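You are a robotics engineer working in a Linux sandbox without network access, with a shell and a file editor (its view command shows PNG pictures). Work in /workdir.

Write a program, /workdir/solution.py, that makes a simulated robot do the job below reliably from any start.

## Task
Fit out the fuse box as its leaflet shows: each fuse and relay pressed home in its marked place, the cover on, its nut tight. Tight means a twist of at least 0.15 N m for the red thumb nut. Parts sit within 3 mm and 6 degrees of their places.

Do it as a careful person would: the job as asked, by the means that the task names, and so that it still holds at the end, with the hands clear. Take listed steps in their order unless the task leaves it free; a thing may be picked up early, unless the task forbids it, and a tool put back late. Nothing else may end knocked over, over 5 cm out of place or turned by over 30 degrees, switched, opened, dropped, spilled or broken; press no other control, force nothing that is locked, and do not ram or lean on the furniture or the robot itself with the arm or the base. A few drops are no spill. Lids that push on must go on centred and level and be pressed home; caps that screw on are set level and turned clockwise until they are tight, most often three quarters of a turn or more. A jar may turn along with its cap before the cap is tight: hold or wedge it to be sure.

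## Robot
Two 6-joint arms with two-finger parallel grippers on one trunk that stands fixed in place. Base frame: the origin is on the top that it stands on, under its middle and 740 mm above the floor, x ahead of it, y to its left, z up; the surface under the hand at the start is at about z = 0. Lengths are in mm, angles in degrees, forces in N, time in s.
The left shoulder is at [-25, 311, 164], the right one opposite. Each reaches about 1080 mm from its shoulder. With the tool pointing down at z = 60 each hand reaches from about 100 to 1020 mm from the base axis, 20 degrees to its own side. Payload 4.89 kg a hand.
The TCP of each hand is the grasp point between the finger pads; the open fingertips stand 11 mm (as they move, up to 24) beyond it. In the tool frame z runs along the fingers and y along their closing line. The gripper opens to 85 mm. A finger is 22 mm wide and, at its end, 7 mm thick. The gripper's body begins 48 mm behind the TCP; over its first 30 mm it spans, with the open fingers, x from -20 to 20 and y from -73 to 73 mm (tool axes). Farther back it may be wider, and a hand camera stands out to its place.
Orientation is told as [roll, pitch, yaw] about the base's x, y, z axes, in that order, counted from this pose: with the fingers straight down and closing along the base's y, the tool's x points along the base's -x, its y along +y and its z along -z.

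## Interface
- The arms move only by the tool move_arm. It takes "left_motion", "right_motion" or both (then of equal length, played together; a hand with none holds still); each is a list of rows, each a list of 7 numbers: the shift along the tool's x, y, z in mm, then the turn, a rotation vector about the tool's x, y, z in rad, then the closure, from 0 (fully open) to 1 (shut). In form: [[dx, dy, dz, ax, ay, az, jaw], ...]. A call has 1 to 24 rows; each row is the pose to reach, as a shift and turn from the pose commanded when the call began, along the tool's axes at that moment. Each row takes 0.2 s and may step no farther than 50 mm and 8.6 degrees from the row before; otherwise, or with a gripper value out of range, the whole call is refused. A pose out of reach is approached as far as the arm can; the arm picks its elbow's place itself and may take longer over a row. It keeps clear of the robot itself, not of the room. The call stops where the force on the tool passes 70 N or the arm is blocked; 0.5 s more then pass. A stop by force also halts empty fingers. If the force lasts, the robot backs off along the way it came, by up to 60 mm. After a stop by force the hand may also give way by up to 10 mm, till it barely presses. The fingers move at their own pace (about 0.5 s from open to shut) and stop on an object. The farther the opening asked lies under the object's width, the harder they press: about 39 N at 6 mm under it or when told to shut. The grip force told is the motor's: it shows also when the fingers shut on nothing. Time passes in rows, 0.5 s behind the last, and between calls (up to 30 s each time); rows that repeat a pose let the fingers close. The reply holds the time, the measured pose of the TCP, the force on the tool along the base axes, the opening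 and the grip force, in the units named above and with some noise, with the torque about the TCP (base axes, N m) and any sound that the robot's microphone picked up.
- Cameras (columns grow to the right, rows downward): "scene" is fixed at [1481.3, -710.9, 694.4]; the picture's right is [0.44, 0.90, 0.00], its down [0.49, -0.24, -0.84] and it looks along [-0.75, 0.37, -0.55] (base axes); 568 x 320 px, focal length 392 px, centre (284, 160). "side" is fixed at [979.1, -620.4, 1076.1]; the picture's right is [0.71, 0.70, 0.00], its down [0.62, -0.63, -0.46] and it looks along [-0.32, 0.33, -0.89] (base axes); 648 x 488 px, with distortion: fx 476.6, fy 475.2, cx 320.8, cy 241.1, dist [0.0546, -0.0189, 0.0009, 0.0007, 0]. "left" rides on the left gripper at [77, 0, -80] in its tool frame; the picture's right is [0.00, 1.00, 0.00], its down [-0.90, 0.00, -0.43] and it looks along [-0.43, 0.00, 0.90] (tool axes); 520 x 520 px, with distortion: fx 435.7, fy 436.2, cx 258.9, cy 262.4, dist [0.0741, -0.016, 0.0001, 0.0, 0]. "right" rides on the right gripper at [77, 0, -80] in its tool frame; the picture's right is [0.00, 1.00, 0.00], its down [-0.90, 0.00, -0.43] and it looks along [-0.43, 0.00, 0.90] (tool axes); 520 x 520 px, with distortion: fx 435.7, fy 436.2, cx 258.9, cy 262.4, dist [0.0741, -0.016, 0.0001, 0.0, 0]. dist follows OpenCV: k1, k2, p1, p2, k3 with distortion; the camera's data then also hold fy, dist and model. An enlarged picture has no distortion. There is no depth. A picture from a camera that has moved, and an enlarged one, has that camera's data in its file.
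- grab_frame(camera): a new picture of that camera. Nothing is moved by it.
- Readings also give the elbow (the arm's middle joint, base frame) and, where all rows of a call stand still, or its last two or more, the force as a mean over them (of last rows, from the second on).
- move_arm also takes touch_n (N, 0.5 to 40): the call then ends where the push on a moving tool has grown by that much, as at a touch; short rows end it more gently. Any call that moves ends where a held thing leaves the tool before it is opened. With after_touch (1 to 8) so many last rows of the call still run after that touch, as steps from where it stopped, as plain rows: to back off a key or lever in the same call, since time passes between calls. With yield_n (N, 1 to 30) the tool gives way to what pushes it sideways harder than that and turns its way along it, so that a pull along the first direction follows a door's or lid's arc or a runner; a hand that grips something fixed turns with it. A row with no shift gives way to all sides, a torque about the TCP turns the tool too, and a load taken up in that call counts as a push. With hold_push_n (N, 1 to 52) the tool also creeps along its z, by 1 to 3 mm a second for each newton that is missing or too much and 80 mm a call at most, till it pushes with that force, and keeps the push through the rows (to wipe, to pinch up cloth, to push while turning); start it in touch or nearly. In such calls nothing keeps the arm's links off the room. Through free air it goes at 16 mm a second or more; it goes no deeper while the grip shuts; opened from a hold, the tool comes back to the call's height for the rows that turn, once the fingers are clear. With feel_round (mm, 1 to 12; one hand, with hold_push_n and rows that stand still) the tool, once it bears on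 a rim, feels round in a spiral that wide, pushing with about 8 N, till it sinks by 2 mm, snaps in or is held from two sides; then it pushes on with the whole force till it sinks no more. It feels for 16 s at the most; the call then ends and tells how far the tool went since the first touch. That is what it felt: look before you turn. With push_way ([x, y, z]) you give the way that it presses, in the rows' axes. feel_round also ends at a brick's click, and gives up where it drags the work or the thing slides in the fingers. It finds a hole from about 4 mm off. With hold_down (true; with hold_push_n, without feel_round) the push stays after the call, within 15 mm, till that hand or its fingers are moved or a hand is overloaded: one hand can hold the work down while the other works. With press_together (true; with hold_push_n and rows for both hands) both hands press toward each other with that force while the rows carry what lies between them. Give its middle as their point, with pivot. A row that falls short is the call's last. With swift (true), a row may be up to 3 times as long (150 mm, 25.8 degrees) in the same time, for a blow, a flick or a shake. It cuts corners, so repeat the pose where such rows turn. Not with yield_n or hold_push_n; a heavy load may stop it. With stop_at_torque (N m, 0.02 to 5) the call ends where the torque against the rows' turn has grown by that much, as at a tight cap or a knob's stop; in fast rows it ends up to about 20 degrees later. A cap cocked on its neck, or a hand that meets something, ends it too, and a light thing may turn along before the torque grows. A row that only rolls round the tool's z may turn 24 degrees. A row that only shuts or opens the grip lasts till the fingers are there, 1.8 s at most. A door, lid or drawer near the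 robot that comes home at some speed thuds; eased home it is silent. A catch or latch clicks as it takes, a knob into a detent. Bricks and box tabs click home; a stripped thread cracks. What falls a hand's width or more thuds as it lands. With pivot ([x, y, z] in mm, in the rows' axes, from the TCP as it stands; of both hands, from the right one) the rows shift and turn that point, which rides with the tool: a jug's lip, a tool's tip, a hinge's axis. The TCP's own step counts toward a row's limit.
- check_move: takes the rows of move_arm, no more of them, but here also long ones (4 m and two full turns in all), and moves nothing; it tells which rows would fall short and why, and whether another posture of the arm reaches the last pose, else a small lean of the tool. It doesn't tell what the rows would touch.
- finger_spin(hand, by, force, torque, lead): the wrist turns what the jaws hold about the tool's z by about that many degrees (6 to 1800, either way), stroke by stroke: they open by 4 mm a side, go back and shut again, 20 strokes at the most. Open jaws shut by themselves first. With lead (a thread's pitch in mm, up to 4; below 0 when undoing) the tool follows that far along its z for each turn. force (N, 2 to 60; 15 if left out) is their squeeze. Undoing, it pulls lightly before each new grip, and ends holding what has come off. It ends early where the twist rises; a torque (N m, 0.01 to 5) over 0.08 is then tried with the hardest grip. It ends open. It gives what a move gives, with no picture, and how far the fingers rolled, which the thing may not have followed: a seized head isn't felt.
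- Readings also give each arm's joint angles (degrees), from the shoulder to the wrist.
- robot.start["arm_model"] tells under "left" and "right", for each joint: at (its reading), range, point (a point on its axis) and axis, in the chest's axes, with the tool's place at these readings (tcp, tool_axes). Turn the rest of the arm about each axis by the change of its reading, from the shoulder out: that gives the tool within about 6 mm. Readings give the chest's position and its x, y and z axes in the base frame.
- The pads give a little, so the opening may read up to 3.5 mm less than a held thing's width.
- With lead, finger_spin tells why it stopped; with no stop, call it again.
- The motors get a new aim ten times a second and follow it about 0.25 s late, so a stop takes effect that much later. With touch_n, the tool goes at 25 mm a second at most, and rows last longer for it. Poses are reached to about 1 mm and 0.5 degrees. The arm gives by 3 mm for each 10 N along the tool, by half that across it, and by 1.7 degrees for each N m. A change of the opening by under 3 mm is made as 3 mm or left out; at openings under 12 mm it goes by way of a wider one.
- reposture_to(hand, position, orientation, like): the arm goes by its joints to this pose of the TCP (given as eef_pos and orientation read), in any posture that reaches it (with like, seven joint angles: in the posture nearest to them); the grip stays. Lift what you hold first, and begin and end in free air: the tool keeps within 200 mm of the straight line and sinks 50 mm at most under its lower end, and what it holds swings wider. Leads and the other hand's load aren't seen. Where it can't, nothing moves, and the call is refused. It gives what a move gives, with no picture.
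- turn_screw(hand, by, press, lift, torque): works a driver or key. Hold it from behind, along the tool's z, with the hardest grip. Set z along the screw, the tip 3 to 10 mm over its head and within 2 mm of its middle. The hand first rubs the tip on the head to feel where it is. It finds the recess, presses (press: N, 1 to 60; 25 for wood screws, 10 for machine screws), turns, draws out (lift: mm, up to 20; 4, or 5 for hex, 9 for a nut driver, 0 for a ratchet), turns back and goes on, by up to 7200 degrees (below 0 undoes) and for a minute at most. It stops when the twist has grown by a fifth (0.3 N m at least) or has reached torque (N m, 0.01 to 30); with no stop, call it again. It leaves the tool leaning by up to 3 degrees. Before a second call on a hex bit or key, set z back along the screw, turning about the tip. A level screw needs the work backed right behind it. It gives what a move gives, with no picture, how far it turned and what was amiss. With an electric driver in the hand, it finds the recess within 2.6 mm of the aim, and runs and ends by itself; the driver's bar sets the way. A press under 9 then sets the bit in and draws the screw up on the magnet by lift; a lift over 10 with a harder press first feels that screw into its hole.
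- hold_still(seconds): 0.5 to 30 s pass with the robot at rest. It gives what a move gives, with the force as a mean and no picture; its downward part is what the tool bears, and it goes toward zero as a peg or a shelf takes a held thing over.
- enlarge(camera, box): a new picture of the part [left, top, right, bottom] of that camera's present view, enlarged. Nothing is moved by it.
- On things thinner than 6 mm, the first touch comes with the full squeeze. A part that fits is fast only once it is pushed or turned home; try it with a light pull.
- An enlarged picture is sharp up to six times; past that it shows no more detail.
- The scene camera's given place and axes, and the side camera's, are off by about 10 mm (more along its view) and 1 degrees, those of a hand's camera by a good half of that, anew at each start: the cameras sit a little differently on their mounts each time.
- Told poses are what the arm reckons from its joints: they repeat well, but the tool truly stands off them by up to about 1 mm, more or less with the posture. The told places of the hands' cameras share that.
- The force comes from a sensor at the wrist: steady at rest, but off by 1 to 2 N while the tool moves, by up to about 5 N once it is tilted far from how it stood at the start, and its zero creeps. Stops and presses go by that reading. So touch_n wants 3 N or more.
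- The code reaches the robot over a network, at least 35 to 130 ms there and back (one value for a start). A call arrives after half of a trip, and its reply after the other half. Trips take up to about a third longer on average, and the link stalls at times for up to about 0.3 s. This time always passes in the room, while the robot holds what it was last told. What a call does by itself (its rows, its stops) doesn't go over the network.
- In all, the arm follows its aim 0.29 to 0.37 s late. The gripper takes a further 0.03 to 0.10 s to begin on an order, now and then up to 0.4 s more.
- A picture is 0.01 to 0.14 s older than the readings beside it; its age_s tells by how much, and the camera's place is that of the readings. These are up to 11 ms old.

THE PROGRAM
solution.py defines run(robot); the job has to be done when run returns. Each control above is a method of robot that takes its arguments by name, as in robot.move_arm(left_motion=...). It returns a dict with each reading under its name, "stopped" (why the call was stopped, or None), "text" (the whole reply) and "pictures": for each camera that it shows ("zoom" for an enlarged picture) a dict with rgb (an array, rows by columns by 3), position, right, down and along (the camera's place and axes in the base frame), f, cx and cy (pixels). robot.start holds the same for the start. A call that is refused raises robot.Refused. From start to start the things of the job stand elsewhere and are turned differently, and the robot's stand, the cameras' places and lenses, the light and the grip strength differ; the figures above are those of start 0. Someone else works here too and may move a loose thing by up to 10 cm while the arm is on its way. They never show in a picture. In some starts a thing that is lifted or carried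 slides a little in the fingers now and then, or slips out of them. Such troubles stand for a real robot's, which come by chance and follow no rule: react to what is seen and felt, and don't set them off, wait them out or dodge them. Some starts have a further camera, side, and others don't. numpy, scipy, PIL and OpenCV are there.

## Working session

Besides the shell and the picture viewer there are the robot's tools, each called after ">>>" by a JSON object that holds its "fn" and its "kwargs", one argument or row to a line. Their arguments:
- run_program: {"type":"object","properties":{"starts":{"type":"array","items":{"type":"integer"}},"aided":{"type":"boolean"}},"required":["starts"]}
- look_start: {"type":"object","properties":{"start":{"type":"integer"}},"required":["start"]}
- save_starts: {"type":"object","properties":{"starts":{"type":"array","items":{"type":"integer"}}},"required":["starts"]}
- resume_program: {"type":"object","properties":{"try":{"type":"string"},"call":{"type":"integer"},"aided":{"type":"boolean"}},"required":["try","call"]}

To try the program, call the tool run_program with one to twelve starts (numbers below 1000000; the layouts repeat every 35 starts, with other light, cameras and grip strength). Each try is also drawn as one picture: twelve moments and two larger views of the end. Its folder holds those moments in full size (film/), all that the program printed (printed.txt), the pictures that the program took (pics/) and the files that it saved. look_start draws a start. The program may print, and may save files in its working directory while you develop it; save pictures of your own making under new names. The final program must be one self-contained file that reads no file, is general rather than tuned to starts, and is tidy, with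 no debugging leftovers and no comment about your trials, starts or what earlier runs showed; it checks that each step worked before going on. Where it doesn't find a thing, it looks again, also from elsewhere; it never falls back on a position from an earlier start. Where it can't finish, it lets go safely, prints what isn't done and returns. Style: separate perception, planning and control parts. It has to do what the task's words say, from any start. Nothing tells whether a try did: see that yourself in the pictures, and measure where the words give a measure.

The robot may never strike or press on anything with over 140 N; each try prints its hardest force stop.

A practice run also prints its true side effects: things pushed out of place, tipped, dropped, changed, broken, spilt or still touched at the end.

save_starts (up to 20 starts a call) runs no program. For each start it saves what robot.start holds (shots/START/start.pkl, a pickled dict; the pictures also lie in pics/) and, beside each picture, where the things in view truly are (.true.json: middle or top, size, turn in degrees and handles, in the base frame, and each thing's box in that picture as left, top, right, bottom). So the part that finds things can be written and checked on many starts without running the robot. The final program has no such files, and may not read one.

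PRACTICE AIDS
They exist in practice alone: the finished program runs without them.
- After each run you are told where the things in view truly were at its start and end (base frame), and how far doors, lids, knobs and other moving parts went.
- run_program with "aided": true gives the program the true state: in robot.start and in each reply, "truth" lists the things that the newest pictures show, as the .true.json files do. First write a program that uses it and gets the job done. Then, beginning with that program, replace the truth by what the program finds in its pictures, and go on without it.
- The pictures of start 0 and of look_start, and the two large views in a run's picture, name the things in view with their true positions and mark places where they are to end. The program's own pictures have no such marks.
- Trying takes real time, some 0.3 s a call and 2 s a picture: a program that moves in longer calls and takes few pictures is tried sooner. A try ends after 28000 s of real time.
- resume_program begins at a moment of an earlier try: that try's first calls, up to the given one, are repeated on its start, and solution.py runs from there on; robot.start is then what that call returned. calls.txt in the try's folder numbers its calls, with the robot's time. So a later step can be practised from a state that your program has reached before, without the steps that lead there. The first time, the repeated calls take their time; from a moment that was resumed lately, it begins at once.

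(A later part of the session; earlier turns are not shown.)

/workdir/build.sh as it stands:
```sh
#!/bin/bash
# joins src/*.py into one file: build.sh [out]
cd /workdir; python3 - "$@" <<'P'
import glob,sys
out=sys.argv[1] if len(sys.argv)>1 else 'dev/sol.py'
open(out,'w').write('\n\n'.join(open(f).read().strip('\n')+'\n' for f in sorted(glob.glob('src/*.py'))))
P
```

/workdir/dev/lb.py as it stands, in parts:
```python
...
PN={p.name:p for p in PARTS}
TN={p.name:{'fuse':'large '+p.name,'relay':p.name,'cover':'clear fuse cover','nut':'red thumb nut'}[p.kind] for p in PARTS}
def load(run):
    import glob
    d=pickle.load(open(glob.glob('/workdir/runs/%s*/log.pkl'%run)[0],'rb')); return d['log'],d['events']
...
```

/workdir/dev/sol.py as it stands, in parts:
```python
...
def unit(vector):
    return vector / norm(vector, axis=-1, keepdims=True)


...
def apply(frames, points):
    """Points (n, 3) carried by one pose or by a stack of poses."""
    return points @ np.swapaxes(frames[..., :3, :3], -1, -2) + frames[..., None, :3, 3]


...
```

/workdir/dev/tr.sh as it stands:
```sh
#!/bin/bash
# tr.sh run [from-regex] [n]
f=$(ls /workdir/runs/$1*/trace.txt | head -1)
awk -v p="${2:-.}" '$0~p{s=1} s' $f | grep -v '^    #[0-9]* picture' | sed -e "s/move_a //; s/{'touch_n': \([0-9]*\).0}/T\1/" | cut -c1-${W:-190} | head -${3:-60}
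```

```bash
cd /workdir && dev/tr.sh 023_start12 "== green" 60 | cut -c1-170; echo ......; dev/tr.sh 023_start12 "== red" 70 | cut -c1-170
```

```text
== green fuse
 grasp e14 None 0.0s
 slide [-24. -48.   0.] 1.6s
  refit e15 1.47 moved 2.6/0.1 err [-1.2 -2.8  0.5] yaw -0.2 tilt 88.5/88
    #79 T4 [518.5, -259.6, 33.4] [-20.3, -5.8, -151.1] F [0.6, 0.0, 0.7] gap 0.0 the force
  touch at -1.0 [ 0.2 -0.4]
      TRUTH #80 large green fuse [526.0, -257.0, 4.0] -92.0 -> [503.0, -304.0, 4.0] -92.0 88 tcp [495.3, -306.8, 33.2] t 176.3
    #80 {'hold_push_n': 5} [495.3, -306.8, 33.2] [-20.3, -5.6, -151.1] F [0.4, 0.3, 2.6] gap 0.0 
  found green fuse 1.25 [ 501.8 -300.8    4.7] err [-0.3 -2.7  0.5] yaw 1.0 tilt 88.5/88
  find e16 1s missing []
 grasp e17 ('lean 23', array([22.2,  0. ,  7.4]), 29.0) 0.7s
  refit e18 1.57 moved 1.4/0.4 err [ 0.6 -3.7  0.5] yaw 0.6 tilt 88.5/88
 goal e19 (2, array([-25. ,  82. ,  22.4])) 0.2s
  slots due 1 seen None
  check e20 True stand [ 597.4 -366.7] -0.06 ([598.0, -365.0], 0.0)
    #101 T4 [572.8, -279.1, 44.8] [0.0, 22.9, -90.0] F [0.2, 0.1, 0.4] gap 28.8 the force
  touch at -0.0 [ 0.3 -0.6]
 grasp e21 ('lean 8', array([23.1,  0. , 10.1]), 29.0) 0.8s
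  refit e22 1.61 moved 0.5/0.3 err [ 1.  -2.5  0.5] yaw 0.2 tilt 88.5/88
 goal e23 (2, array([-25. ,  82. ,  22.4])) 0.2s
  slots due 1 seen None
  check e24 True stand [ 597.4 -366.7] -0.06 ([598.0, -365.0], 0.0)
    #117 T4 [572.5, -274.2, 45.8] [0.0, 7.1, -89.9] F [0.0, 0.5, 0.6] gap 28.8 the force
  touch at +0.2 [-0.   0.5]
 grasp e25 ('lean 8', array([23.1,  0. , 10.1]), 29.0) 0.8s
  refit e26 1.61 moved 0.4/0.1 err [ 0.4 -2.3  0.5] yaw 0.1 tilt 88.5/88
 goal e27 (2, array([-25. ,  82. ,  22.4])) 0.1s
  slots due 1 seen None
  check e28 True stand [ 597.4 -366.7] -0.06 ([598.0, -365.0], 0.0)
    #133 T4 [572.7, -276.3, 45.4] [-0.1, 7.9, -89.9] F [0.5, 0.0, 0.5] gap 28.8 the force
  touch at -0.0 [ 0.2 -0.6]
 grasp e29 ('lean 8', array([23.1,  0. , 10.1]), 29.0) 0.8s
  refit e30 1.62 moved 0.8/0.3 err [ 0.5 -2.5  0.5] yaw 0.2 tilt 88.5/88
 goal e31 (2, array([-25. ,  82. ,  22.4])) 0.1s
  slots due 1 seen None
  check e32 True stand [ 597.4 -366.7] -0.06 ([598.0, -365.0], 0.0)
    #151 T4 [572.6, -275.5, 45.6] [0.0, 7.3, -90.4] F [0.3, 0.3, 0.5] gap 28.8 the force
  touch at -0.1 [ 0.1 -0.2]
 grasp e33 ('lean 8', array([23.1,  0. , 10.1]), 29.0) 0.7s
  refit e34 1.60 moved 0.2/0.4 err [ 0.6 -2.7  0.5] yaw 0.6 tilt 88.5/88
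 goal e35 (2, array([-25. ,  82. ,  22.4])) 0.1s
  slots due 1 seen None
  check e36 True stand [ 597.4 -366.7] -0.06 ([598.0, -365.0], 0.0)
    #167 T4 [572.3, -274.7, 46.2] [0.0, 7.4, -89.9] F [0.5, 0.1, 1.1] gap 28.8 the force
  touch at -0.2 [-0.2  0.5]
 grasp e37 ('lean 8', array([23.1,  0. , 10.1]), 29.0) 0.7s
  refit e38 1.60 moved 0.3/0.2 err [ 0.5 -2.4  0.5] yaw 0.2 tilt 88.5/88
 goal e39 (2, array([-25. ,  82. ,  22.4])) 0.1s
  slots due 1 seen None
  check e40 True stand [ 597.4 -366.7] -0.06 ([598.0, -365.0], 0.0)
      SLID #181 [-5.  -0.5 23.2] -> [-7.1 -0.2 45.2] at [572.2, -275.8, 67.7] t 343.7
    #181 T6 [572.2, -275.8, 67.7] [0.0, 7.4, -89.9] F [0.1, 0.7, 0.4] gap 0.0 the held thing left the tool; the comman
  !! SETBACK it slipped out of the fingers
  locate e41 0s 2 stand [ 597.6 -367.4] -0.14 ([598.0, -365.0], 0.0)
  found green fuse 1.53 [ 571.5 -273.7   22.7] err [-0.5 -2.7  0.5] yaw -0.1 tilt 88.5/88
  find e42 1s missing []
 grasp e43 ('lean 7', array([23.1,  0. , 10.1]), 29.0) 0.7s
  refit e44 1.58 moved 1.1/0.3 err [ 0.6 -2.9  0.5] yaw 0.3 tilt 88.5/88
 goal e45 (2, array([-25. ,  82. ,  22.4])) 0.1s
  slots due 1 seen None
......
== red fuse
 grasp e105 ('lean 0', array([21.8,  0. , 11.6]), 29.0) 0.8s
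  refit e106 1.50 moved 1.9/0.5 err [ 1.1 -2.5  0.5] yaw -0.3 tilt 88.5/88
 goal e107 (2, array([-25. , -10. ,  22.4])) 0.1s
  slots due 2 seen (3, 1.9)
  check e108 True stand [ 597.6 -367.4] -0.14 ([598.0, -366.0], 0.0)
      SLID #463 [-1.8  0.4 21.4] -> [ 0.1  0.2 30.4] at [573.0, -367.0, 52.4] t 804.1
    #463 {} [573.0, -367.0, 52.4] [-0.3, -0.1, -90.1] F [0.1, 0.4, -0.1] gap 0.0 the held thing left the tool; the comman
  !! SETBACK it slipped out of the fingers
  locate e109 0s 2 stand [ 597.9 -368.3] -0.22 ([598.0, -366.0], 0.0)
  found red fuse 1.57 [ 573.4 -363.8   22.7] err [ 0.5 -2.8  0.5] yaw -0.3 tilt 88.5/88
  find e110 1s missing ['green fuse']
 grasp e111 ('lean 0', array([21.8,  0. , 11.6]), 29.0) 1.0s
  refit e112 1.46 moved 0.5/0.1 err [ 0.9 -2.7  0.5] yaw -0.2 tilt 88.5/88
    #480 {'touch_n': 12} [573.3, -363.7, 59.1] [-0.2, 0.0, -89.2] F [-0.1, 0.1, -0.6] gap 0.0 the held thing left the tool; the comman
  !! SETBACK it slipped out of the fingers
  found red fuse 1.56 [ 573.  -363.5   22.7] err [ 0.1 -2.5  0.5] yaw -0.2 tilt 88.5/88
  find e113 1s missing ['green fuse']
 grasp e114 ('lean 15', array([21.6, -0. , 14.5]), 29.0) 1.1s
  refit e115 1.08 moved 0.5/0.2 err [ 0.5 -2.3  0.5] yaw 0.0 tilt 88.5/88
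 goal e116 (2, array([-25. , -10. ,  22.4])) 0.1s
  slots due 3 seen (3, 1.4)
  check e117 True stand [ 597.9 -368.3] -0.22 ([598.0, -366.0], 0.0)
    #500 T4 [573.0, -364.8, 44.9] [0.0, -14.9, -90.0] F [0.0, -0.6, 0.9] gap 28.8 the force
  touch at -0.1 [ 0.1 -0.2]
 grasp e118 ('lean 0', array([21.8,  0. , 11.6]), 29.0) 1.0s
  refit e119 1.55 moved 0.7/0.5 err [ 1.1 -2.8  0.5] yaw 0.3 tilt 88.5/88
 goal e120 (2, array([-25. , -10. ,  22.4])) 0.1s
  slots due 2 seen (3, 1.0)
  check e121 True stand [ 597.9 -368.3] -0.22 ([598.0, -366.0], 0.0)
    #518 T4 [573.3, -367.1, 44.8] [0.0, 0.1, -90.3] F [-0.5, 0.3, 0.6] gap 29.2 the force
  touch at -0.1 [0.4 0.1]
 grasp e122 ('lean 0', array([21.8,  0. , 11.6]), 29.0) 1.0s
  refit e123 1.43 moved 1.0/0.5 err [ 0.6 -2.4  0.5] yaw 0.2 tilt 88.5/88
 goal e124 (2, array([-25. , -10. ,  22.4])) 0.1s
  slots due 2 seen (3, 1.0)
  check e125 True stand [ 597.9 -368.3] -0.22 ([598.0, -366.0], 0.0)
    #534 T4 [573.1, -367.8, 44.7] [0.1, 0.1, -90.3] F [0.0, 0.6, 0.9] gap 29.2 the force
  touch at -0.2 [ 0.2 -0.1]
 grasp e126 ('lean 0', array([21.8,  0. , 11.6]), 29.0) 1.1s
  refit e127 1.47 moved 1.0/0.3 err [ 0.6 -3.1  0.5] yaw 0.1 tilt 88.5/88
 goal e128 (2, array([-25. , -10. ,  22.4])) 0.1s
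  slots due 2 seen (3, 1.1)
  check e129 True stand [ 597.9 -368.3] -0.22 ([598.0, -366.0], 0.0)
    #550 T4 [572.6, -366.7, 44.3] [-0.1, -0.4, -90.3] F [-0.7, 0.5, 0.6] gap 28.8 the force
  touch at -0.2 [-0.3  0.3]
 grasp e130 ('lean 0', array([21.8,  0. , 11.6]), 29.0) 1.1s
  refit e131 1.47 moved 0.5/0.1 err [ 0.5 -3.   0.5] yaw 0.7 tilt 88.5/88
 goal e132 (2, array([-25. , -10. ,  22.4])) 0.1s
  slots due 2 seen (3, 0.8)
  check e133 True stand [ 597.9 -368.3] -0.22 ([598.0, -366.0], 0.0)
    #566 T4 [572.9, -368.2, 44.8] [0.1, 0.1, -90.3] F [0.4, 0.3, 0.6] gap 28.8 the force
  touch at -0.1 [-0.  -0.3]
 grasp e134 ('lean 0', array([21.8,  0. , 11.6]), 29.0) 1.1s
  refit e135 1.47 moved 0.2/0.2 err [ 0.9 -3.   0.5] yaw -0.1 tilt 88.5/88
 goal e136 (2, array([-25. , -10. ,  22.4])) 0.1s
  slots due 2 seen (3, 0.9)
  check e137 True stand [ 597.9 -368.3] -0.22 ([598.0, -366.0], 0.0)
    #582 T4 [572.5, -367.1, 44.6] [0.1, 0.1, -89.8] F [0.5, 0.1, 0.5] gap 29.2 the force
  touch at -0.1 [-0.4  0.2]
 grasp e138 ('lean 0', array([21.8,  0. , 11.6]), 29.0) 1.1s
  refit e139 1.44 moved 0.4/0.4 err [ 0.7 -2.9  0.5] yaw 0.2 tilt 88.5/88
 goal e140 (2, array([-25. , -10. ,  22.4])) 0.1s
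  slots due 2 seen (3, 1.2)
  check e141 True stand [ 597.9 -368.3] -0.22 ([598.0, -366.0], 0.0)
    #598 T4 [573.6, -367.6, 44.7] [-0.4, -0.2, -90.3] F [0.0, 0.4, 1.1] gap 28.8 the force
  touch at -0.1 [ 0.7 -0.2]
 grasp e142 ('lean 0', array([21.8,  0. , 11.6]), 29.0) 1.0s
  refit e143 1.45 moved 0.8/0.1 err [ 0.3 -2.5  0.5] yaw -0.3 tilt 88.5/88
 goal e144 (2, array([-25. , -10. ,  22.4])) 0.1s
```

```bash
cd /workdir && dev/tr.sh 023_start6 "== black" 50 | cut -c1-200; echo ......; dev/tr.sh 023_start6 "== cover" 50 | cut -c1-200; echo .....; grep -n -B12 -A8 "plugged False" runs/023_start12/trace.txt | grep -v picture | cut -c1-220
```

```text
== black relay
 grasp e70 ('lean 23', array([13.2, -0. , 14.2]), 27.8) 0.3s
  refit e71 1.41 moved 3.4/0.3 err [-5.3  0.5  0. ] yaw -0.5 tilt 90.0/90
 goal e72 (1, array([-25.,   0.,  29.])) 0.2s
  slots due 0 seen None
  check e73 True stand [ 646.  -315.3] -0.05 ([648.0, -315.0], 0.0)
  !! SETBACK there is nothing under it
  locate e74 0s 2 stand [ 646.  -316.3] -0.09 ([648.0, -315.0], 0.0)
 goal e75 (1, array([-25.,   0.,  29.])) 0.2s
  slots due 0 seen None
  check e76 True stand [ 646.  -316.3] -0.09 ([648.0, -315.0], 0.0)
  !! SETBACK there is nothing under it
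  locate e77 0s 2 stand [ 646.2 -316.4] 0.05 ([648.0, -315.0], 0.0)
 goal e78 (2, array([-25., -10.,  32.])) 0.2s
  slots due 2 seen (3, 2.0)
  check e79 True stand [ 646.2 -316.4] 0.05 ([648.0, -315.0], 0.0)
    #371 T4 [621.2, -312.7, 44.6] [-0.1, -22.4, -89.9] F [0.0, 0.0, 0.5] gap 28.1 the force
  touch at +0.3 [-0.  -0.3]
 grasp e80 ('lean 23', array([17.9,  0. , 17.2]), 27.8) 0.3s
  refit e81 0.60 moved 4.4/0.1 err [-1.6 -0.6  0. ] yaw 89.2 tilt 90.0/90
  !! SETBACK it isn't where it was
  found black relay 1.14 [ 618.7 -311.5   32. ] err [-1.3 -2.   0. ] yaw 88.7 tilt 90.0/90
  find e82 1s missing []
 grasp e83 ('lean 22', array([17.9, -0. , 15.7]), 27.8) 0.3s
  refit e84 0.62 moved 0.8/0.5 err [-1.9 -1.4  0. ] yaw 89.2 tilt 90.0/90
 goal e85 (1, array([-25., -95.,  29.])) 0.2s
  slots due 3 seen (4, 2.4)
  check e86 True stand [ 646.2 -316.4] 0.05 ([648.0, -315.0], 0.0)
    #397 T4 [621.2, -428.7, 41.9] [0.1, 67.3, -89.9] F [0.8, -0.5, 0.0] gap 28.1 the force
  touch at -2.4 [-0.1  0.1]
 grasp e87 ('lean 0', array([ 0. , -0. , 31.8]), 27.8) 0.6s
  refit e88 1.12 moved 0.6/0.1 err [ 0.8  0.4 -0.5] yaw 0.1 tilt 0.0/0
 goal e89 (0, array([-40.,  22.,  34.])) 0.1s
  slots due 6 seen (8, 0.9)
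  check e90 True block [ 858.6 -232.7] -0.02 ([860.0, -235.0], 0.0)
    #415 T4 [819.5, -210.9, 75.2] [-0.2, -0.1, 89.8] F [2.2, -0.5, 0.0] gap 28.1 the force
  touch at +9.4 [ 0.9 -0.2]
    #416 {'hold_push_n': 26, 'feel_round': 4} [820.3, -211.6, 66.0] [1.0, 0.2, 89.8] F [0.3, -0.3, 0.6] gap 28.1 it sank and bears again, or is held from [0.8, -0.6, -8.6] snap
  plugged True [ 1.7 -0.9  0.2]
  => True 5s [820.0, -213.0, 42.0]
== grey relay
 grasp e91 ('lean 30', array([17.8,  0. , 18.4]), 27.8) 0.5s
  refit e92 1.17 moved 2.2/0.8 err [ 1.2 -2.   0. ] yaw -0.3 tilt 90.0/90
 goal e93 (1, array([-25.,   0.,  29.])) 0.2s
  slots due 2 seen None
  check e94 True stand [ 646.2 -316.4] 0.05 ([648.0, -315.0], 0.0)
    #432 T4 [621.4, -334.3, 45.4] [-0.4, 60.0, -90.4] F [0.5, -1.2, 0.4] gap 28.1 the force
  touch at -2.2 [0.2 0.1]
 grasp e95 ('lean 0', array([ 0. , -0. , 31.8]), 27.8) 0.4s
  refit e96 1.18 moved 1.1/0.1 err [ 0.3  0.3 -0.5] yaw -0.0 tilt 0.0/0
......
== cover
 grasp e100 ('lean 45', array([ 4.8,  8.3, 80.2]), 36.0) 0.2s
  refit e101 1.48 moved 3.2/0.8 err [-4.4  2.  -0.5] yaw -0.1 tilt 0.0/0
 goal e102 (0, array([ 0.,  0., 15.])) 0.1s
  check e103 True block [ 857.  -234.6] 0.05 ([860.0, -235.0], 0.0)
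    #474 T4 [852.6, -243.2, 123.3] [0.0, 45.2, -119.9] F [1.2, -1.6, 1.2] gap 36.0 the force
  touch at +28.1 [0.6 0. ]
    #475 {'hold_push_n': 12, 'feel_round': 4} [852.7, -246.6, 93.6] [0.4, 45.8, -119.5] F [-0.5, -1.9, 0.9] gap 36.0 it sank and bears again, or is held from [0.2, -3.4, -29.3]
    #476 {'hold_push_n': 20} [852.7, -246.7, 93.3] [0.6, 46.5, -119.3] F [-3.6, -0.5, 18.2] gap 36.0 
  close_cover [ 0.9 -3.6 -1.8]
  => True 1s [860.0, -234.0, 48.0]
== thumb nut
  locate e104 22s 2 block [ 857.3 -236.4] 0.18 ([860.0, -235.0], 0.0)
 grasp e105 ('lean 0', array([ 0. ,  0. , 26.6]), 27.4) 0.7s
  refit e106 1.58 moved 3.6/0.0 err [-4.1 -1.6 -0.5] yaw 10.9 tilt 0.0/0
 goal e107 (0, array([ 0.,  0., 81.])) 0.4s
  check e108 True block [ 857.3 -236.4] 0.18 ([860.0, -235.0], 0.0)
    #495 T4 [857.4, -237.3, 118.3] [-0.2, 0.1, -135.0] F [0.3, -1.0, 0.1] gap 28.1 the force
  touch at +10.8 [ 0.5 -0.5]
    #496 {'hold_push_n': 6, 'feel_round': 3} [856.9, -237.7, 113.6] [0.0, -0.5, -135.1] F [-0.1, -0.8, 0.7] gap 27.6 it sank and bears again, or is held from [-0.4, -0.4, -4.5]
  set_nut [ 0.  -0.9  6.1]
    #504 finger {'by': 720, 'force': 20, 'torque': 0.25, 'lead': 1.0} [859.2, -235.0, 106.8] [0.5, -0.4, -131.5] F [-0.1, -0.6, -0.4] gap 41.5  720.0
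    #505 finger {'by': 720, 'force': 20, 'torque': 0.25, 'lead': 1.0} [859.5, -234.7, 104.7] [0.7, -0.5, -131.5] F [0.2, -1.1, -0.2] gap 41.5  720.0
    #506 finger {'by': 720, 'force': 20, 'torque': 0.25, 'lead': 1.0} [859.2, -235.1, 104.8] [-0.3, -0.9, -131.2] F [0.0, -0.8, -0.4] gap 41.3  720.0
    #507 finger {'by': 720, 'force': 20, 'torque': 0.25, 'lead': 1.0} [858.8, -234.8, 104.7] [0.3, 0.8, 78.6] F [0.3, -1.7, -0.8] gap 41.3 the twist at the wrist rose to the torqu 26.0
  => True 23s [859.0, -235.0, 88.0]
calls 509 pictures 79 cpu 114
SUM ['slide', 'slide', 'slide', 'slide', 'bla:there is nothing u', 'bla:there is nothing u', "bla:isn't where was"]
.....
706-  refit e275 0.97 moved 4.4/1.7 err [ 5.6 -1.  -8.5] yaw -1.0 tilt 0.0/2
707-      TRUTH #1149 large green fuse [571.0, -280.0, 22.0] 89.0 -> [570.0, -281.0, 22.0] 93.0 88 tcp [577.3, -277.0, 61.3] t 1891.7
708-      TRUTH #1150 large green fuse [570.0, -281.0, 22.0] 93.0 -> [570.0, -281.0, 22.0] 88.0 88 tcp [577.2, -277.0, 75.9] t 1893.2
709-      SLID #1151 [ 6.2 -0.  15.9] -> [ 6.1  0.2 22.3] at [577.1, -276.2, 120.3] t 1895.2
710- goal e276 (0, array([-40.,  22.,  34.])) 0.2s
711-      SLID #1153 [ 6.1  0.2 22.3] -> [ 4.4  1.  24.6] at [847.3, -452.9, 119.6] t 1902.5
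713-  slots due 9 seen (11, 0.8)
714-  check e277 True block [ 813.8 -421.5] 162.69 ([815.0, -421.0], 163.0)
715-    #1158 move_a {'touch_n': 4.0} [845.2, -454.8, 78.1] [-0.1, -0.1, 72.9] F [-0.7, 0.2, 0.4] gap 28.0 the force
716-  touch at +11.8 [-0.1 -0.1]
717-    #1159 move_a {'hold_push_n': 26, 'feel_round': 4} [848.1, -451.3, 67.3] [0.0, 0.3, 72.4] F [1.3, 1.0, 3.0] gap 28.0 it sank and bears again, or is held from [2.6, 3.7, -10.7]
718:  plugged False [2.8 3.4 1. ]
719-    #1168 move_a {'touch_n': 4.0} [845.1, -454.4, 86.1] [-0.1, 0.3, -180.0] F [0.0, 0.5, 0.4] gap 0.0 the force
720-  touch at +2.9 [-0.3  0.1]
721-    #1169 move_a {'hold_push_n': 35} [845.5, -452.0, 84.0] [-0.4, 0.3, -179.9] F [-9.5, 9.2, 35.6] gap 0.0  snap
722-  press_home [0.2 2.5 0.8]
723-  => True 4s [846.0, -454.0, 42.0]
724-== grey relay
725- grasp e278 ('lean 23', array([17.9,  0. , 17.2]), 27.8) 0.3s
--
735-      TRUTH #1187 large green fuse [570.0, -281.0, 22.0] 84.0 -> [570.0, -281.0, 22.0] 88.0 88 tcp [591.2, -275.9, 55.1] t 1973.3
736-      TRUTH #1188 grey relay [573.0, -275.0, 47.0] -1.0 -> [573.0, -277.0, 45.0] 0.0 5 tcp [591.1, -275.9, 54.9] t 1974.7
737- grasp e282 ('lean 0', array([ 0. ,  0. , 31.8]), 27.8) 0.5s
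739-  refit e283 0.85 moved 3.1/0.3 err [-0.6  3.8 -8.5] yaw -0.6 tilt 0.0/5
740- goal e284 (0, array([40., 22., 34.])) 0.2s
742-  slots due 4 seen (6, 0.6)
743-  check e285 True block [ 814.2 -421.1] 162.51 ([815.0, -421.0], 163.0)
744-    #1204 move_a {'touch_n': 4.0} [770.7, -429.4, 68.0] [-0.3, 0.0, 72.4] F [2.0, 0.3, 0.5] gap 28.0 the force
745-  touch at +1.9 [1.2 0.4]
746-    #1205 move_a {'hold_push_n': 26, 'feel_round': 4} [771.3, -427.3, 58.2] [-0.1, 0.6, 72.5] F [0.9, 0.4, 1.9] gap 28.0 it sank and bears again, or is held from [1.5, 1.7, -9.3]
747:  plugged False [ 1.8  2.5 -7.9]
748-    #1213 move_a {'touch_n': 4.0} [769.6, -429.8, 85.6] [-0.1, -0.1, -179.9] F [0.0, 0.0, 0.6] gap 0.0 the force
749-  touch at +2.4 [0.2 0.3]
750-    #1214 move_a {'hold_push_n': 35} [769.9, -428.4, 84.1] [-0.3, -0.1, -179.9] F [-10.8, 7.5, 35.8] gap 0.0  snap
751-  press_home [0.4 1.7 0.9]
752-  => True 2s [770.0, -430.0, 42.0]
755-  locate e286 9s 2 block [ 813.5 -423.1] 162.62 ([815.0, -421.0], 163.0)
```

```bash
cd /workdir && cat src/c_camera.py src/d_fitting.py; for r in runs/02[1-3]*; do echo $r $(grep -h "^survey" $r/trace.txt | cut -c1-150); done
```

```text
# ======================================================================
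# Perception: pictures, slot patterns and the camera's calibration
# ======================================================================


class Camera:
    """What is learnt about the hand camera during a run."""

    def __init__(self):
        self.error = np.zeros(6)      # its true place on the mount: shift, then turn
        self.white = np.ones(3)       # its reading of a neutral grey

    @staticmethod
    def correction(error):
        return pose(error[:3], turn(error[3:]))


class View:
    """One picture of the hand camera, free of distortion."""

    def __init__(self, picture, tool, gap, camera, load=()):
        self.tool, self.camera = tool, camera
        self.hand = carried(tool, finger_solids(gap) + list(load))
        self.focal = np.array([picture["f"], picture.get("fy", picture["f"])], float)
        self.centre = np.array([picture["cx"], picture["cy"]], float) - 0.5
        self.rgb = np.ascontiguousarray(picture["rgb"])
        self.size = np.array(self.rgb.shape[1::-1])
        self.filled = np.ones(self.rgb.shape[:2], bool)
        if picture.get("dist") is not None:
            matrix = np.array([[self.focal[0], 0, self.centre[0]], [0, self.focal[1], self.centre[1]], [0, 0, 1]])
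            u, v = cv2.initUndistortRectifyMap(matrix, np.array(picture["dist"], float), None, matrix,
                                               self.rgb.shape[1::-1], cv2.CV_32FC1)
            self.rgb = cv2.remap(self.rgb, u, v, cv2.INTER_LINEAR, borderMode=cv2.BORDER_REPLICATE)
            self.filled = (u >= 0) & (v >= 0) & (u <= self.size[0] - 1) & (v <= self.size[1] - 1)
        axes = Rotation.from_matrix(np.array([picture[key] for key in ("right", "down", "along")], float).T)
        self.told = pose(picture["position"], axes.as_matrix())

    def pose(self, error=None):
        return self.told @ Camera.correction(self.camera.error if error is None else error)

    def project(self, points, error=None):
        frame = self.pose(error)
        local = (points - frame[:3, 3]) @ frame[:3, :3]
        return local[..., :2] / np.maximum(local[..., 2:], 1.0) * self.focal + self.centre

    def on_level(self, pixels, height):
        """Where the rays through the pixels meet the level plane at that height."""
        frame = self.pose()
        rays = np.c_[(pixels - self.centre) / self.focal, np.ones(len(pixels))] @ frame[:3, :3].T
        return frame[:3, 3] + rays * (height - frame[2, 3]) / np.minimum(rays[:, 2:], -0.05)

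    def scale(self, point=None):
        """Pixels per mm at a point, or at the table in the middle of the picture."""
        if point is None:
            point = self.on_level(self.size[None] / 2, 0.0)[0]
        frame = self.pose()
        return self.focal[0] / max((point - frame[:3, 3]) @ frame[:3, 2], 50.0)


def slot_marks(view, pattern):
    """Dark marks shaped like the pattern's slots: pixels, places on its level, directions."""
    grey = cv2.cvtColor(view.rgb, cv2.COLOR_RGB2GRAY).astype(np.float32)
    scale = view.scale()
    grey = cv2.GaussianBlur(grey, (0, 0), max(0.6, 0.25 * scale))
    reach = 2 * int(1.3 * pattern.width * scale + 2) + 1
    ground = cv2.morphologyEx(grey, cv2.MORPH_CLOSE, cv2.getStructuringElement(cv2.MORPH_ELLIPSE, (reach, reach)))
    dark = (ground - grey) / (ground + 4)
    count, labels, stats, _ = cv2.connectedComponentsWithStats((dark > 0.24).astype(np.uint8))
    marks = []
    for index in range(1, count):
        left, top, width, height, area = stats[index]
        if area < 8 or min(left, top, view.size[0] - left - width, view.size[1] - top - height) < 3:
            continue
        window = np.s_[top:top + height, left:left + width]
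        rows, columns = np.nonzero(labels[window] == index)
        weights = dark[window][rows, columns] - 0.2
        pixels = np.c_[columns + left, rows + top].astype(float)
        places = view.on_level(pixels, pattern.points[0, 2])[:, :2]
        variances, axes = np.linalg.eigh(np.cov(places.T, aweights=weights))
        across, along = np.sqrt(12 * np.maximum(variances, 0))
        if 0.5 < along / pattern.length < 1.3 and across < min(2 * pattern.width, 0.65 * along):
            marks.append([*np.average(pixels, 0, weights), *np.average(places, 0, weights),
                          np.degrees(np.arctan2(axes[1, 1], axes[0, 1]))])
    marks = np.array(marks).reshape(-1, 5)
    return marks[:, :2], marks[:, 2:4], marks[:, 4]


def align(model, seen):
    """The flat pose and the scale that best lay the model's points on the seen ones."""
    a, b = model[:, :2] @ (1, 1j), seen @ (1, 1j)
    factor = np.vdot(a - a.mean(), b - b.mean()) / norm(a - a.mean()) ** 2
    shift = b.mean() - factor * a.mean()
    return flat_pose(shift.real, shift.imag, np.angle(factor, deg=True)), abs(factor)


Match = namedtuple("Match", "view frame points pixels")


def match_pattern(view, pattern, near=None):
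    """The best laying of a slot pattern on a picture (close to `near`, if given), or None."""
    if len(pattern.points) < 3:
        return None
    pixels, places, directions = slot_marks(view, pattern)
    best = None
    for yaw in np.arange(0, 360, 2.0) if near is None else yaw_of(near) + np.array([0, -2, 2, -4, 4]):
        fitting = np.flatnonzero(abs((directions - yaw - pattern.direction + 90) % 180 - 90) < 18)
        if len(fitting) < 3:
            continue
        origins = (places[fitting, None] - apply(flat_pose(0, 0, yaw), pattern.points)[:, :2]).reshape(-1, 2)
        tree = cKDTree(origins)
        votes = tree.query_ball_point(origins, 5.0, return_length=True)
        if near is not None:
            votes[norm(origins - near[:2, 3], axis=1) > 9] = 0
        if votes.max() >= (3 if best is None else len(best[0]) + 1):
            marks, slots = np.divmod(tree.query_ball_point(origins[votes.argmax()], 5.0), len(pattern.points))
            best = fitting[marks], slots
    if best is None or len(set(best[1])) < 3:
        return None
    marks, slots = best
    for limit in (3.5, 2.5, 1.5):
        frame, scale = align(pattern.points[slots], places[marks])
        misses, nearest = cKDTree(places).query(apply(frame, pattern.points * scale)[:, :2])
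        slots = np.flatnonzero(misses < limit)
        marks = nearest[slots]
        if len(slots) < 3 or abs(scale - 1) > 0.1:
            return None
    return Match(view, frame, pattern.points[slots], pixels[marks])


def matches_near(views, pattern, frame, least):
    matches = [match_pattern(view, pattern, frame) for view in views]
    return [match for match in matches if match and len(match.points) >= least]


def calibrate(camera, matches, pads=None):
    """Fits the camera's mounting error to a pattern seen from several sides, and to the pads; gives the pattern's pose."""
    def miss(match, frame, error):
        return (match.view.project(apply(frame, match.points), error) - match.pixels).ravel()

    def misses(values):
        error, frame = values[:6], flat_pose(*values[6:])
        return np.concatenate([error[:3] / 30, error[3:] / 3, values[9:] / 2, miss(pads, pads.frame, error) if pads else []]
                              + [miss(match, frame, error) / match.view.scale() for match in matches])

    first = max(matches, key=lambda match: len(match.points)).frame
    start = np.r_[camera.error, first[:2, 3], yaw_of(first), 0]
    values = least_squares(misses, start, loss="soft_l1", f_scale=0.3, x_scale="jac").x
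    camera.error = values[:6]
    return flat_pose(*values[6:9])
# ======================================================================
# Perception: fitting shapes to pictures
# ======================================================================

# Shares of red, green and blue in the things' colours under white light, and how much gloss can wash each one out.
HUES = {"yellow": ((0.50, 0.42, 0.08), 0.45), "orange": ((0.58, 0.32, 0.10), 0.35), "red": ((0.66, 0.18, 0.16), 0.45),
        "green": ((0.19, 0.55, 0.26), 0.5), "blue": ((0.16, 0.29, 0.55), 0.5), "grey": ((0.335, 0.335, 0.33), 0),
        "wood": ((0.415, 0.342, 0.243), 0), "floor": ((0.51, 0.30, 0.19), 0)}


def ramp(values, zero, one):
    return np.clip((values - zero) / (one - zero), 0, 1)


@lru_cache(12)
def balanced(view):
    """The picture in units of the block's grey."""
    return cv2.GaussianBlur((view.rgb / view.camera.white).astype(np.float32), (0, 0), 0.7) + 0.04


@lru_cache(9)
def hue_shares(view):
    """For each hue, the share that it has in each pixel. Overexposed channels count as brighter than they read."""
    colours = balanced(view) * (1 + 0.1 * ramp(np.float32(view.rgb), 246, 255))
    tints, fits = colours / colours.sum(-1, keepdims=True) - 1 / 3, []
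    for hue, gloss in HUES.values():
        full = np.float32(hue) - 1 / 3
        strength = np.clip(tints @ full / (full @ full), 1 - gloss, 1 + gloss / 4)
        fits.append(np.exp(-np.square(tints - strength[..., None] * full).sum(-1) / (2 * 0.032 ** 2)))
    return dict(zip(HUES, np.array(fits) / (np.sum(fits, axis=0) + 1e-8)))


@lru_cache(30)
def likeness(view, stuff):
    """How much each pixel looks like that stuff, from 0 to 1."""
    colours, shares = balanced(view), hue_shares(view)
    light = colours.mean(-1)
    warmth = (colours[..., 0] - colours[..., 2]) / (3 * light)
    plain = shares["grey"] + shares["wood"]
    if stuff == "tinted":
        return plain * ramp(warmth, 0.15, 0.09)
    if stuff == "wood":
        redness = (colours[..., 0] - colours[..., 1]) / np.maximum(colours[..., 1] - colours[..., 2], 0.01)
        return (plain + shares["floor"]) * ramp(warmth, 0.06, 0.1) * ramp(redness, 1.3, 1.0) * ramp(light, 0.4, 0.6)
    if stuff in shares:
        return shares[stuff] * ramp(light, 0.2, 0.45)
    if stuff == "dark":
        return plain * ramp(warmth, 0.19, 0.11) * ramp(light, 0.95, 0.7)
    return plain * ramp(warmth, 0.12, 0.05) * (ramp(light, 0.75, 1.1) if stuff == "pale" else 1)


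@lru_cache(30)
def unhidden(view):
    """1 where the picture shows the room, 0 where it shows the fingers, their load or nothing."""
    mask = view.filled.astype(np.uint8)
    for solid in view.hand:
        corners = apply(solid.frame, lattice(*[(-half - 1, half + 1) for half in solid.half]))
        cv2.fillConvexPoly(mask, cv2.convexHull(np.int32(np.clip(view.project(corners), -9999, 9999))), 0)
    return mask.astype(np.float32)


@lru_cache(14)
def layers(view, stuffs, blur):
    """Two images to probe: tones that step at edges; the stuffs' likeness, the visible area and the roughness."""
    red, green, blue = np.log(balanced(view)).transpose(2, 0, 1)
    gain = 5.0 if "tinted" in stuffs else 1.5
    tones = np.dstack([(red + green + blue) / 3, gain * (red - blue), gain * (green - (red + blue) / 2)])
    tones = cv2.GaussianBlur(np.float32(tones), (0, 0), blur)
    slope = 2 * blur * np.hypot(*norm(np.gradient(tones, axis=(0, 1)), axis=-1))
    marks = np.dstack([likeness(view, stuffs[0]), likeness(view, stuffs[-1]), unhidden(view), slope / (slope + 0.15)])
    return tones, cv2.GaussianBlur(np.float32(marks), (0, 0), blur)


def probe(image, pixels):
    return cv2.remap(image, np.float32(pixels), None, cv2.INTER_LINEAR, borderValue=0)


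Sighting = namedtuple("Sighting", "frame rating")


class Fit:
    """Rates poses of a shape by how well its faces and edges agree with some pictures."""
    UNSEEN = np.array([[0], [0.6], [0], [0], [0]])      # what each term of the rating counts where nothing of it shows

    def __init__(self, shape, views, others=()):
        self.shape, self.views, self.others = shape, views, list(others)
        self.in_sight = [(1, 1)] * len(views)

    def note_hidden(self, frame):
        """Leaves out the samples that other solids hide while the shape is near this pose."""
        own = [solid for solid in self.shape.at(frame) if solid.stuff not in ("tinted", None)]
        solids = Solids(self.others + own)
        self.in_sight = [[solids.first_hit(view.pose()[:3, 3], apply(frame, samples[:, 0]), 0.7) >= 1
                          for samples in (self.shape.rims, self.shape.faces)] for view in self.views]
        return self

    def rate(self, frames, reach):
        """A rating up to about 2.5 for each pose; edges are felt over `reach` mm."""
        if len(frames) > 400:
            return piecewise(lambda piece: self.rate(piece, reach), frames, 400)
        sums = sum(self.tally(frames, reach, view, *sight) for view, sight in zip(self.views, self.in_sight))
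        body, second, rough, outside, edges = (sums[0::2] + 3 * self.UNSEEN) / (sums[1::2] + 3)
        return np.sqrt(body) * (0.3 + 2.0 * edges) + 0.4 * second - 0.7 * outside - 0.6 * rough

    def tally(self, frames, reach, view, rim_sight, face_sight):
        shape, eye = self.shape, view.pose()
        local = np.float32(inv(eye) @ frames)
        eyes = np.float32(apply(inv(frames), eye[None, :3, 3])[:, 0])
        span = max(1.0, reach * view.scale(shape.middle_at(frames[0])))
        tones, marks = layers(view, tuple(shape.stuffs), 2 ** round(np.log2(0.5 * span)))

        def pixels(points):
            spots = apply(local, points)
            return spots[..., :2] / np.maximum(spots[..., 2:], 1) * np.float32(view.focal) + np.float32(view.centre)

        def facing(points, normals):
            return np.float32(eyes @ normals.T > np.sum(points * normals, -1))

        points, normals = shape.faces.transpose(1, 0, 2)
        seen = probe(marks, pixels(points))
        upward = np.maximum(frames[:, 2, :3] @ normals.T, 0)
        weights = facing(points, normals) * face_sight * seen[..., 2] * (0.25 + 0.75 * upward)
        terms = [(seen[..., index], weights * (shape.face_stuff == index)) for index in (0, 1)]
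        terms.append((seen[..., 3], terms[0][1]))

        points, first, second = shape.rims.transpose(1, 0, 2)
        middles = pixels(points)
        along = pixels(points + np.cross(first, second)) - middles
        across = along[..., ::-1] * np.float32((-span, span)) / (norm(along, axis=-1, keepdims=True) + 1e-6)
        first_seen, second_seen = facing(points, first), facing(points, second)
        outline = first_seen - second_seen
        across *= np.where(outline == 0, np.float32(1), outline)[..., None]
        beyond = probe(marks, middles + across)
        step = norm(probe(tones, middles + across) - probe(tones, middles - across), axis=-1)
        weights = rim_sight * (beyond[..., 2] > 0.9)
        terms.append((np.where(shape.rim_stuff == 0, beyond[..., 0], beyond[..., 1]), weights * abs(outline) * shape.stand_free(eyes)))
        terms.append((step / (step + 0.3), weights * (abs(outline) + 0.5 * first_seen * second_seen)))
        return np.array([total for values, weights in terms for total in ((values * weights).sum(1), weights.sum(1))])

    def refine(self, frame, freedoms, reach, finest):
        """The best pose near `frame`. Each freedom is a shift and a turn, of a likely size."""
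        random = np.random.default_rng(0)
        count = len(freedoms)
        pivot = self.shape.middle_at(frame)

        def moved(amounts):
            steps = amounts @ freedoms
            return pose(pivot + steps[..., :3], turn(steps[..., 3:])) @ pose(-pivot) @ frame

        mean, scatter = np.zeros(count), np.eye(count)
        for number, width in enumerate(np.geomspace(reach, finest, 5 + count)):
            if number % 3 == 0:
                self.note_hidden(moved(mean))
            trials = random.multivariate_normal(mean, scatter, 30 * count + 10)
            best = trials[np.argsort(-self.rate(moved(trials), width))[:3 * count + 3]]
            mean = best.mean(0)
            scatter = 0.3 * scatter + 0.7 * np.cov(best.T).reshape(count, count) + np.eye(count) * (0.1 * width / reach) ** 2
        return Sighting(moved(mean), float(self.rate(moved(mean)[None], finest)[0]))


class AssemblyFit(Fit):
    """Rates poses of the block together with the parts that are home in it."""

    def __init__(self, parts, views, others=()):
        super().__init__(BLOCK, views, others)
        self.members = [(Fit(BLOCK, views), pose())] + [(Fit(part.shape, views), part.seat) for part in parts]

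    def note_hidden(self, frame):
        for fit, seat in self.members:
            fit.others = self.others + [solid for other, place in self.members if other is not fit
                                        for solid in other.shape.at(frame @ place) if solid.stuff != "tinted"]
            fit.note_hidden(frame @ seat)

    def ratings(self, frames, reach):
        return np.array([fit.rate(frames @ seat, reach) for fit, seat in self.members])

    def rate(self, frames, reach):
        return self.ratings(frames, reach).mean(0)


def sliding(shift, angle):
    """The freedoms of a thing on a level top."""
    return np.diag([shift, shift, 0, 0, 0, angle])[[0, 1, 5]]


def floating(shift, angle):
    return np.diag([shift] * 3 + [angle] * 3)
runs/021_start2 survey 21s cam [ 3.8 4.6 -0.1 0.2 -0.5 -0.6] block [ 854.9 -228. ] -3.82 ([856.0, -226.0], -4.0) stand [ 646.6 -316.4] -0.10 ([648.0, -315.0], 0.0)
runs/021_start3 survey 20s cam [ 0.9 -0.7 5.8 -0.5 -0.9 0.8] block [ 862.3 -236.4] -0.05 ([860.0, -235.0], 0.0) stand [ 650. -316.] -0.03 ([648.0, -315.0], 0.0) sce
runs/021_start4 survey 21s cam [-5.4 -1. -9.3 -0.1 0.2 0.6] block [ 862. -235.6] 0.01 ([860.0, -235.0], 0.0) stand [ 649.7 -315.5] 0.00 ([648.0, -315.0], 0.0) sce
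runs/022_start10 survey 29s cam [-8. -1.7 4.3 0.3 0.3 -0.3] block [ 843.5 -234.3] 0.07 ([843.0, -235.0], 0.0) stand [ 648.1 -314. ] -0.00 ([648.0, -315.0], 0.0) sc
runs/022_start5 survey 27s cam [-4.1 -0.2 -3.6 -0.3 0.2 0.3] block [ 888.9 -300.9] -73.13 ([890.0, -302.0], -73.0) stand [ 646.3 -314.1] 0.01 ([648.0, -315.0], 0.0)
runs/022_start6 survey 28s cam [ 0.1 2.4 -3.6 0.2 -0.3 -0.3] block [ 858.5 -235.4] -0.05 ([860.0, -235.0], 0.0) stand [ 646.1 -315.3] -0.04 ([648.0, -315.0], 0.0) s
runs/022_start7 survey 30s cam [ 4.4 3.7 1.4 0.2 -0.1 0.5] block [ 811.6 -289.8] -6.02 ([813.0, -288.0], -6.0) stand [ 595.8 -366.6] 0.07 ([598.0, -365.0], 0.0) s
runs/022_start8 survey 28s cam [-3.6 2.4 -3.8 -0.3 -0.1 0. ] block [ 863.9 -281.6] -0.57 ([864.0, -282.0], -1.0) stand [ 647.4 -365.1] 0.06 ([648.0, -365.0], 0.0) s
runs/022_start9 survey 27s cam [-5.6 5.2 -0.9 -0.4 -0.1 -0.3] block [ 874.9 -242. ] -2.60 ([874.0, -242.0], -3.0) stand [ 647.7 -315.2] -0.10 ([648.0, -315.0], 0.0)
runs/023_start10 survey 42s cam [-8.1 -1.6 4.5 0.3 0.3 -0.3] block [ 843.4 -234.2] 0.10 ([843.0, -235.0], 0.0) stand [ 647.9 -314. ] -0.06 ([648.0, -315.0], 0.0) sc
runs/023_start11 survey 40s cam [ 0.3 -0.8 5. 0.1 -0.7 0.2] block [ 872.6 -237.6] -1.99 ([873.0, -236.0], -2.0) stand [ 647.3 -316.7] -0.02 ([648.0, -315.0], 0.0)
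runs/023_start12 survey 45s cam [ 2.2 2.5 -6.1 -0.1 -0. -0.6] block [ 814.5 -422.8] 162.50 ([815.0, -421.0], 163.0) stand [ 597.4 -366.7] -0.06 ([598.0, -365.0], 0.0
runs/023_start13 survey 41s cam [ 3.8 1.2 -11.7 0.4 0.3 0. ] block [ 851.1 -272.9] 1.93 ([853.0, -273.0], 2.0) stand [ 646.1 -364.8] 0.06 ([648.0, -365.0], 0.
runs/023_start14 survey 38s cam [-2.4 4.9 2.9 0.3 0.3 -0.2] block [ 866.7 -220.1] 0.54 ([867.0, -221.0], 1.0) stand [ 646.9 -314. ] -0.02 ([648.0, -315.0], 0.0) sc
runs/023_start6 survey 40s cam [ 0.1 2.5 -3.5 0.2 -0.3 -0.3] block [ 858.5 -235.4] -0.03 ([860.0, -235.0], 0.0) stand [ 646. -315.3] -0.05 ([648.0, -315.0], 0.0) s
```

```bash
cd /workdir && cat > dev/r11.py <<'E'
exec(open('/workdir/dev/lb.py').read())
import glob
for run in sys.argv[1:]:
  for d in sorted(glob.glob('/workdir/runs/%s*'%run)):
    if not os.path.exists(d+'/log.pkl'): continue
    log,E=load(d.split('/')[-1]+'/../'+d.split('/')[-1]) if 0 else (lambda x:(x['log'],x['events']))(pickle.load(open(d+'/log.pkl','rb')))
    A=[];b=[];rows=[]
    for e in E:
        if e['kind']!='refit' or e['rating']<0.9: continue
        p=PN[e['part']]; t=e['truth'].get(TN[p.name])
        c=apply(e['result'],np.array([[0,0,{'fuse':5,'relay':7.5,'nut':7.5,'cover':33.5}[p.kind]]]))[0]
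        err=c-t['centre']; T=log[e['pic']]['tool']
        if norm(err)>8: continue
        key=(p.name,tuple(np.round(c/10)))
        if key in [r[0] for r in rows]: continue
        # heading frame: camera side direction (horizontal), closing direction
        y=unit(T[:3,1]*(1,1,0)); x=np.cross(y,-Z)
        rows.append((key,c,err,x,y))
        A+= [[1,0,x[0],y[0]],[0,1,x[1],y[1]]]; b+=list(err[:2])
    A=np.array(A);b=np.array(b); s=np.linalg.lstsq(A,b,rcond=None)[0]
    print(d.split('/')[-1],len(rows),'world',s[:2].round(1),'tool',s[2:].round(1),'rms %.1f'%np.sqrt(np.mean((A@s-b)**2)*2),'max %.1f'%max(norm(r[2][:2]) for r in rows))
    if len(sys.argv)==2 and 'start' in run:
        for r in rows: print('  ',r[0][0],r[1].round(),r[2].round(1),'x',r[3][:2].round(1))
E
python3 dev/r11.py 021 022 023; python3 dev/r11.py 023_start6
```

```text
021_start2 14 world [-0.6 -1.5] tool [-1.3  0.7] rms 0.6 max 3.8
021_start3 14 world [ 1.6 -0.6] tool [0.2 0.7] rms 0.9 max 3.0
021_start4 17 world [2.1 0.1] tool [-0.  -0.6] rms 0.7 max 3.2
022_start10 31 world [-0.3  0.9] tool [-2.1 -0.9] rms 1.4 max 5.9
022_start5 21 world [-1.2  0.9] tool [-2.1 -0.7] rms 0.5 max 4.4
022_start6 18 world [-1.5 -0.3] tool [-2.3  0. ] rms 0.9 max 5.0
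022_start7 18 world [-1.3 -0.4] tool [-1.6  1. ] rms 0.8 max 3.0
022_start8 21 world [0.5 0.3] tool [ 0.3 -0.3] rms 0.9 max 2.3
022_start9 23 world [ 0.6 -0. ] tool [ 0.7 -0.5] rms 0.9 max 2.3
023_start10 17 world [-0.3  0.8] tool [-2.2 -0.9] rms 0.6 max 3.1
023_start11 19 world [-0.5 -1.7] tool [-1.7  0.9] rms 0.7 max 4.3
023_start12 20 world [-0.2 -1.4] tool [-1.7  0.9] rms 0.5 max 3.7
023_start13 20 world [-1.1 -0.2] tool [-2.  -0.1] rms 0.7 max 3.2
023_start14 18 world [-0.8  1.3] tool [-1.9 -1. ] rms 0.6 max 3.3
023_start6 24 world [-1.9 -0. ] tool [-2.8 -0.1] rms 0.9 max 6.5
023_start6 24 world [-1.9 -0. ] tool [-2.8 -0.1] rms 0.9 max 6.5
   yellow fuse [ 718. -241.    5.] [-5.6  3.3 -4.5] x [ 0.5 -0.9]
   yellow fuse [ 716. -246.    5.] [-1.7 -2.1  0.5] x [-0.  1.]
   yellow fuse [ 718. -149.    5.] [ 0.3 -1.9  0.5] x [-0.9  0.5]
   yellow fuse [ 717. -140.    5.] [-1.3  2.   0.5] x [ 0. -1.]
   yellow fuse [ 674. -335.   23.] [0.8 0.2 0. ] x [-1.  0.]
   green fuse [ 831. -356.    5.] [-0.8  1.7  0.5] x [-0.4 -0.9]
   green fuse [ 674. -335.   23.] [ 0.9 -0.4  0. ] x [-1.  0.]
   orange fuse [ 658. -168.    5.] [ 0.3 -0.   0.5] x [-0.9 -0.5]
   orange fuse [ 660. -159.    5.] [ 1.6 -2.1  0.5] x [-0.8  0.5]
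   orange fuse [ 615. -223.   23.] [1.5 0.1 0.5] x [-1.  0.]
   orange fuse [ 673. -215.   23.] [0.3 0.3 0. ] x [-1. -0.]
   red fuse [ 495. -306.    5.] [-0.6 -2.2  0.5] x [-0.6  0.8]
   red fuse [ 673. -335.   23.] [ 1.4 -0.3  0. ] x [-1. -0.]
   blue fuse [ 513. -400.    5.] [-1.3 -2.7  0.5] x [-0.3  1. ]
   blue fuse [ 674. -335.   23.] [1.2 0.2 0. ] x [-1.  0.]
   white fuse [ 737. -351.    5.] [-0.2  1.2  0.5] x [-0.7 -0.7]
   white fuse [ 620. -218.   23.] [-1.2  2.1  0.5] x [-0. -1.]
   white fuse [ 674. -335.   23.] [ 1. -0.  0.] x [-1.  0.]
   black relay [ 849. -416.   14.] [-5.3  0.5  0. ] x [1.  0.1]
   black relay [ 622. -412.   36.] [ 0.8  0.4 -0.5] x [-1.  0.]
   grey relay [ 768. -436.   14.] [ 1.2 -2.   0. ] x [-0.7  0.7]
   grey relay [ 622. -317.   36.] [ 0.3  0.3 -0.5] x [-1.  0.]
   cover [1082. -337.   33.] [-4.4  2.  -0.5] x [ 0.9 -0.4]
   thumb nut [ 929. -388.    8.] [-4.1 -1.6 -0.5] x [0.7 0.7]
```

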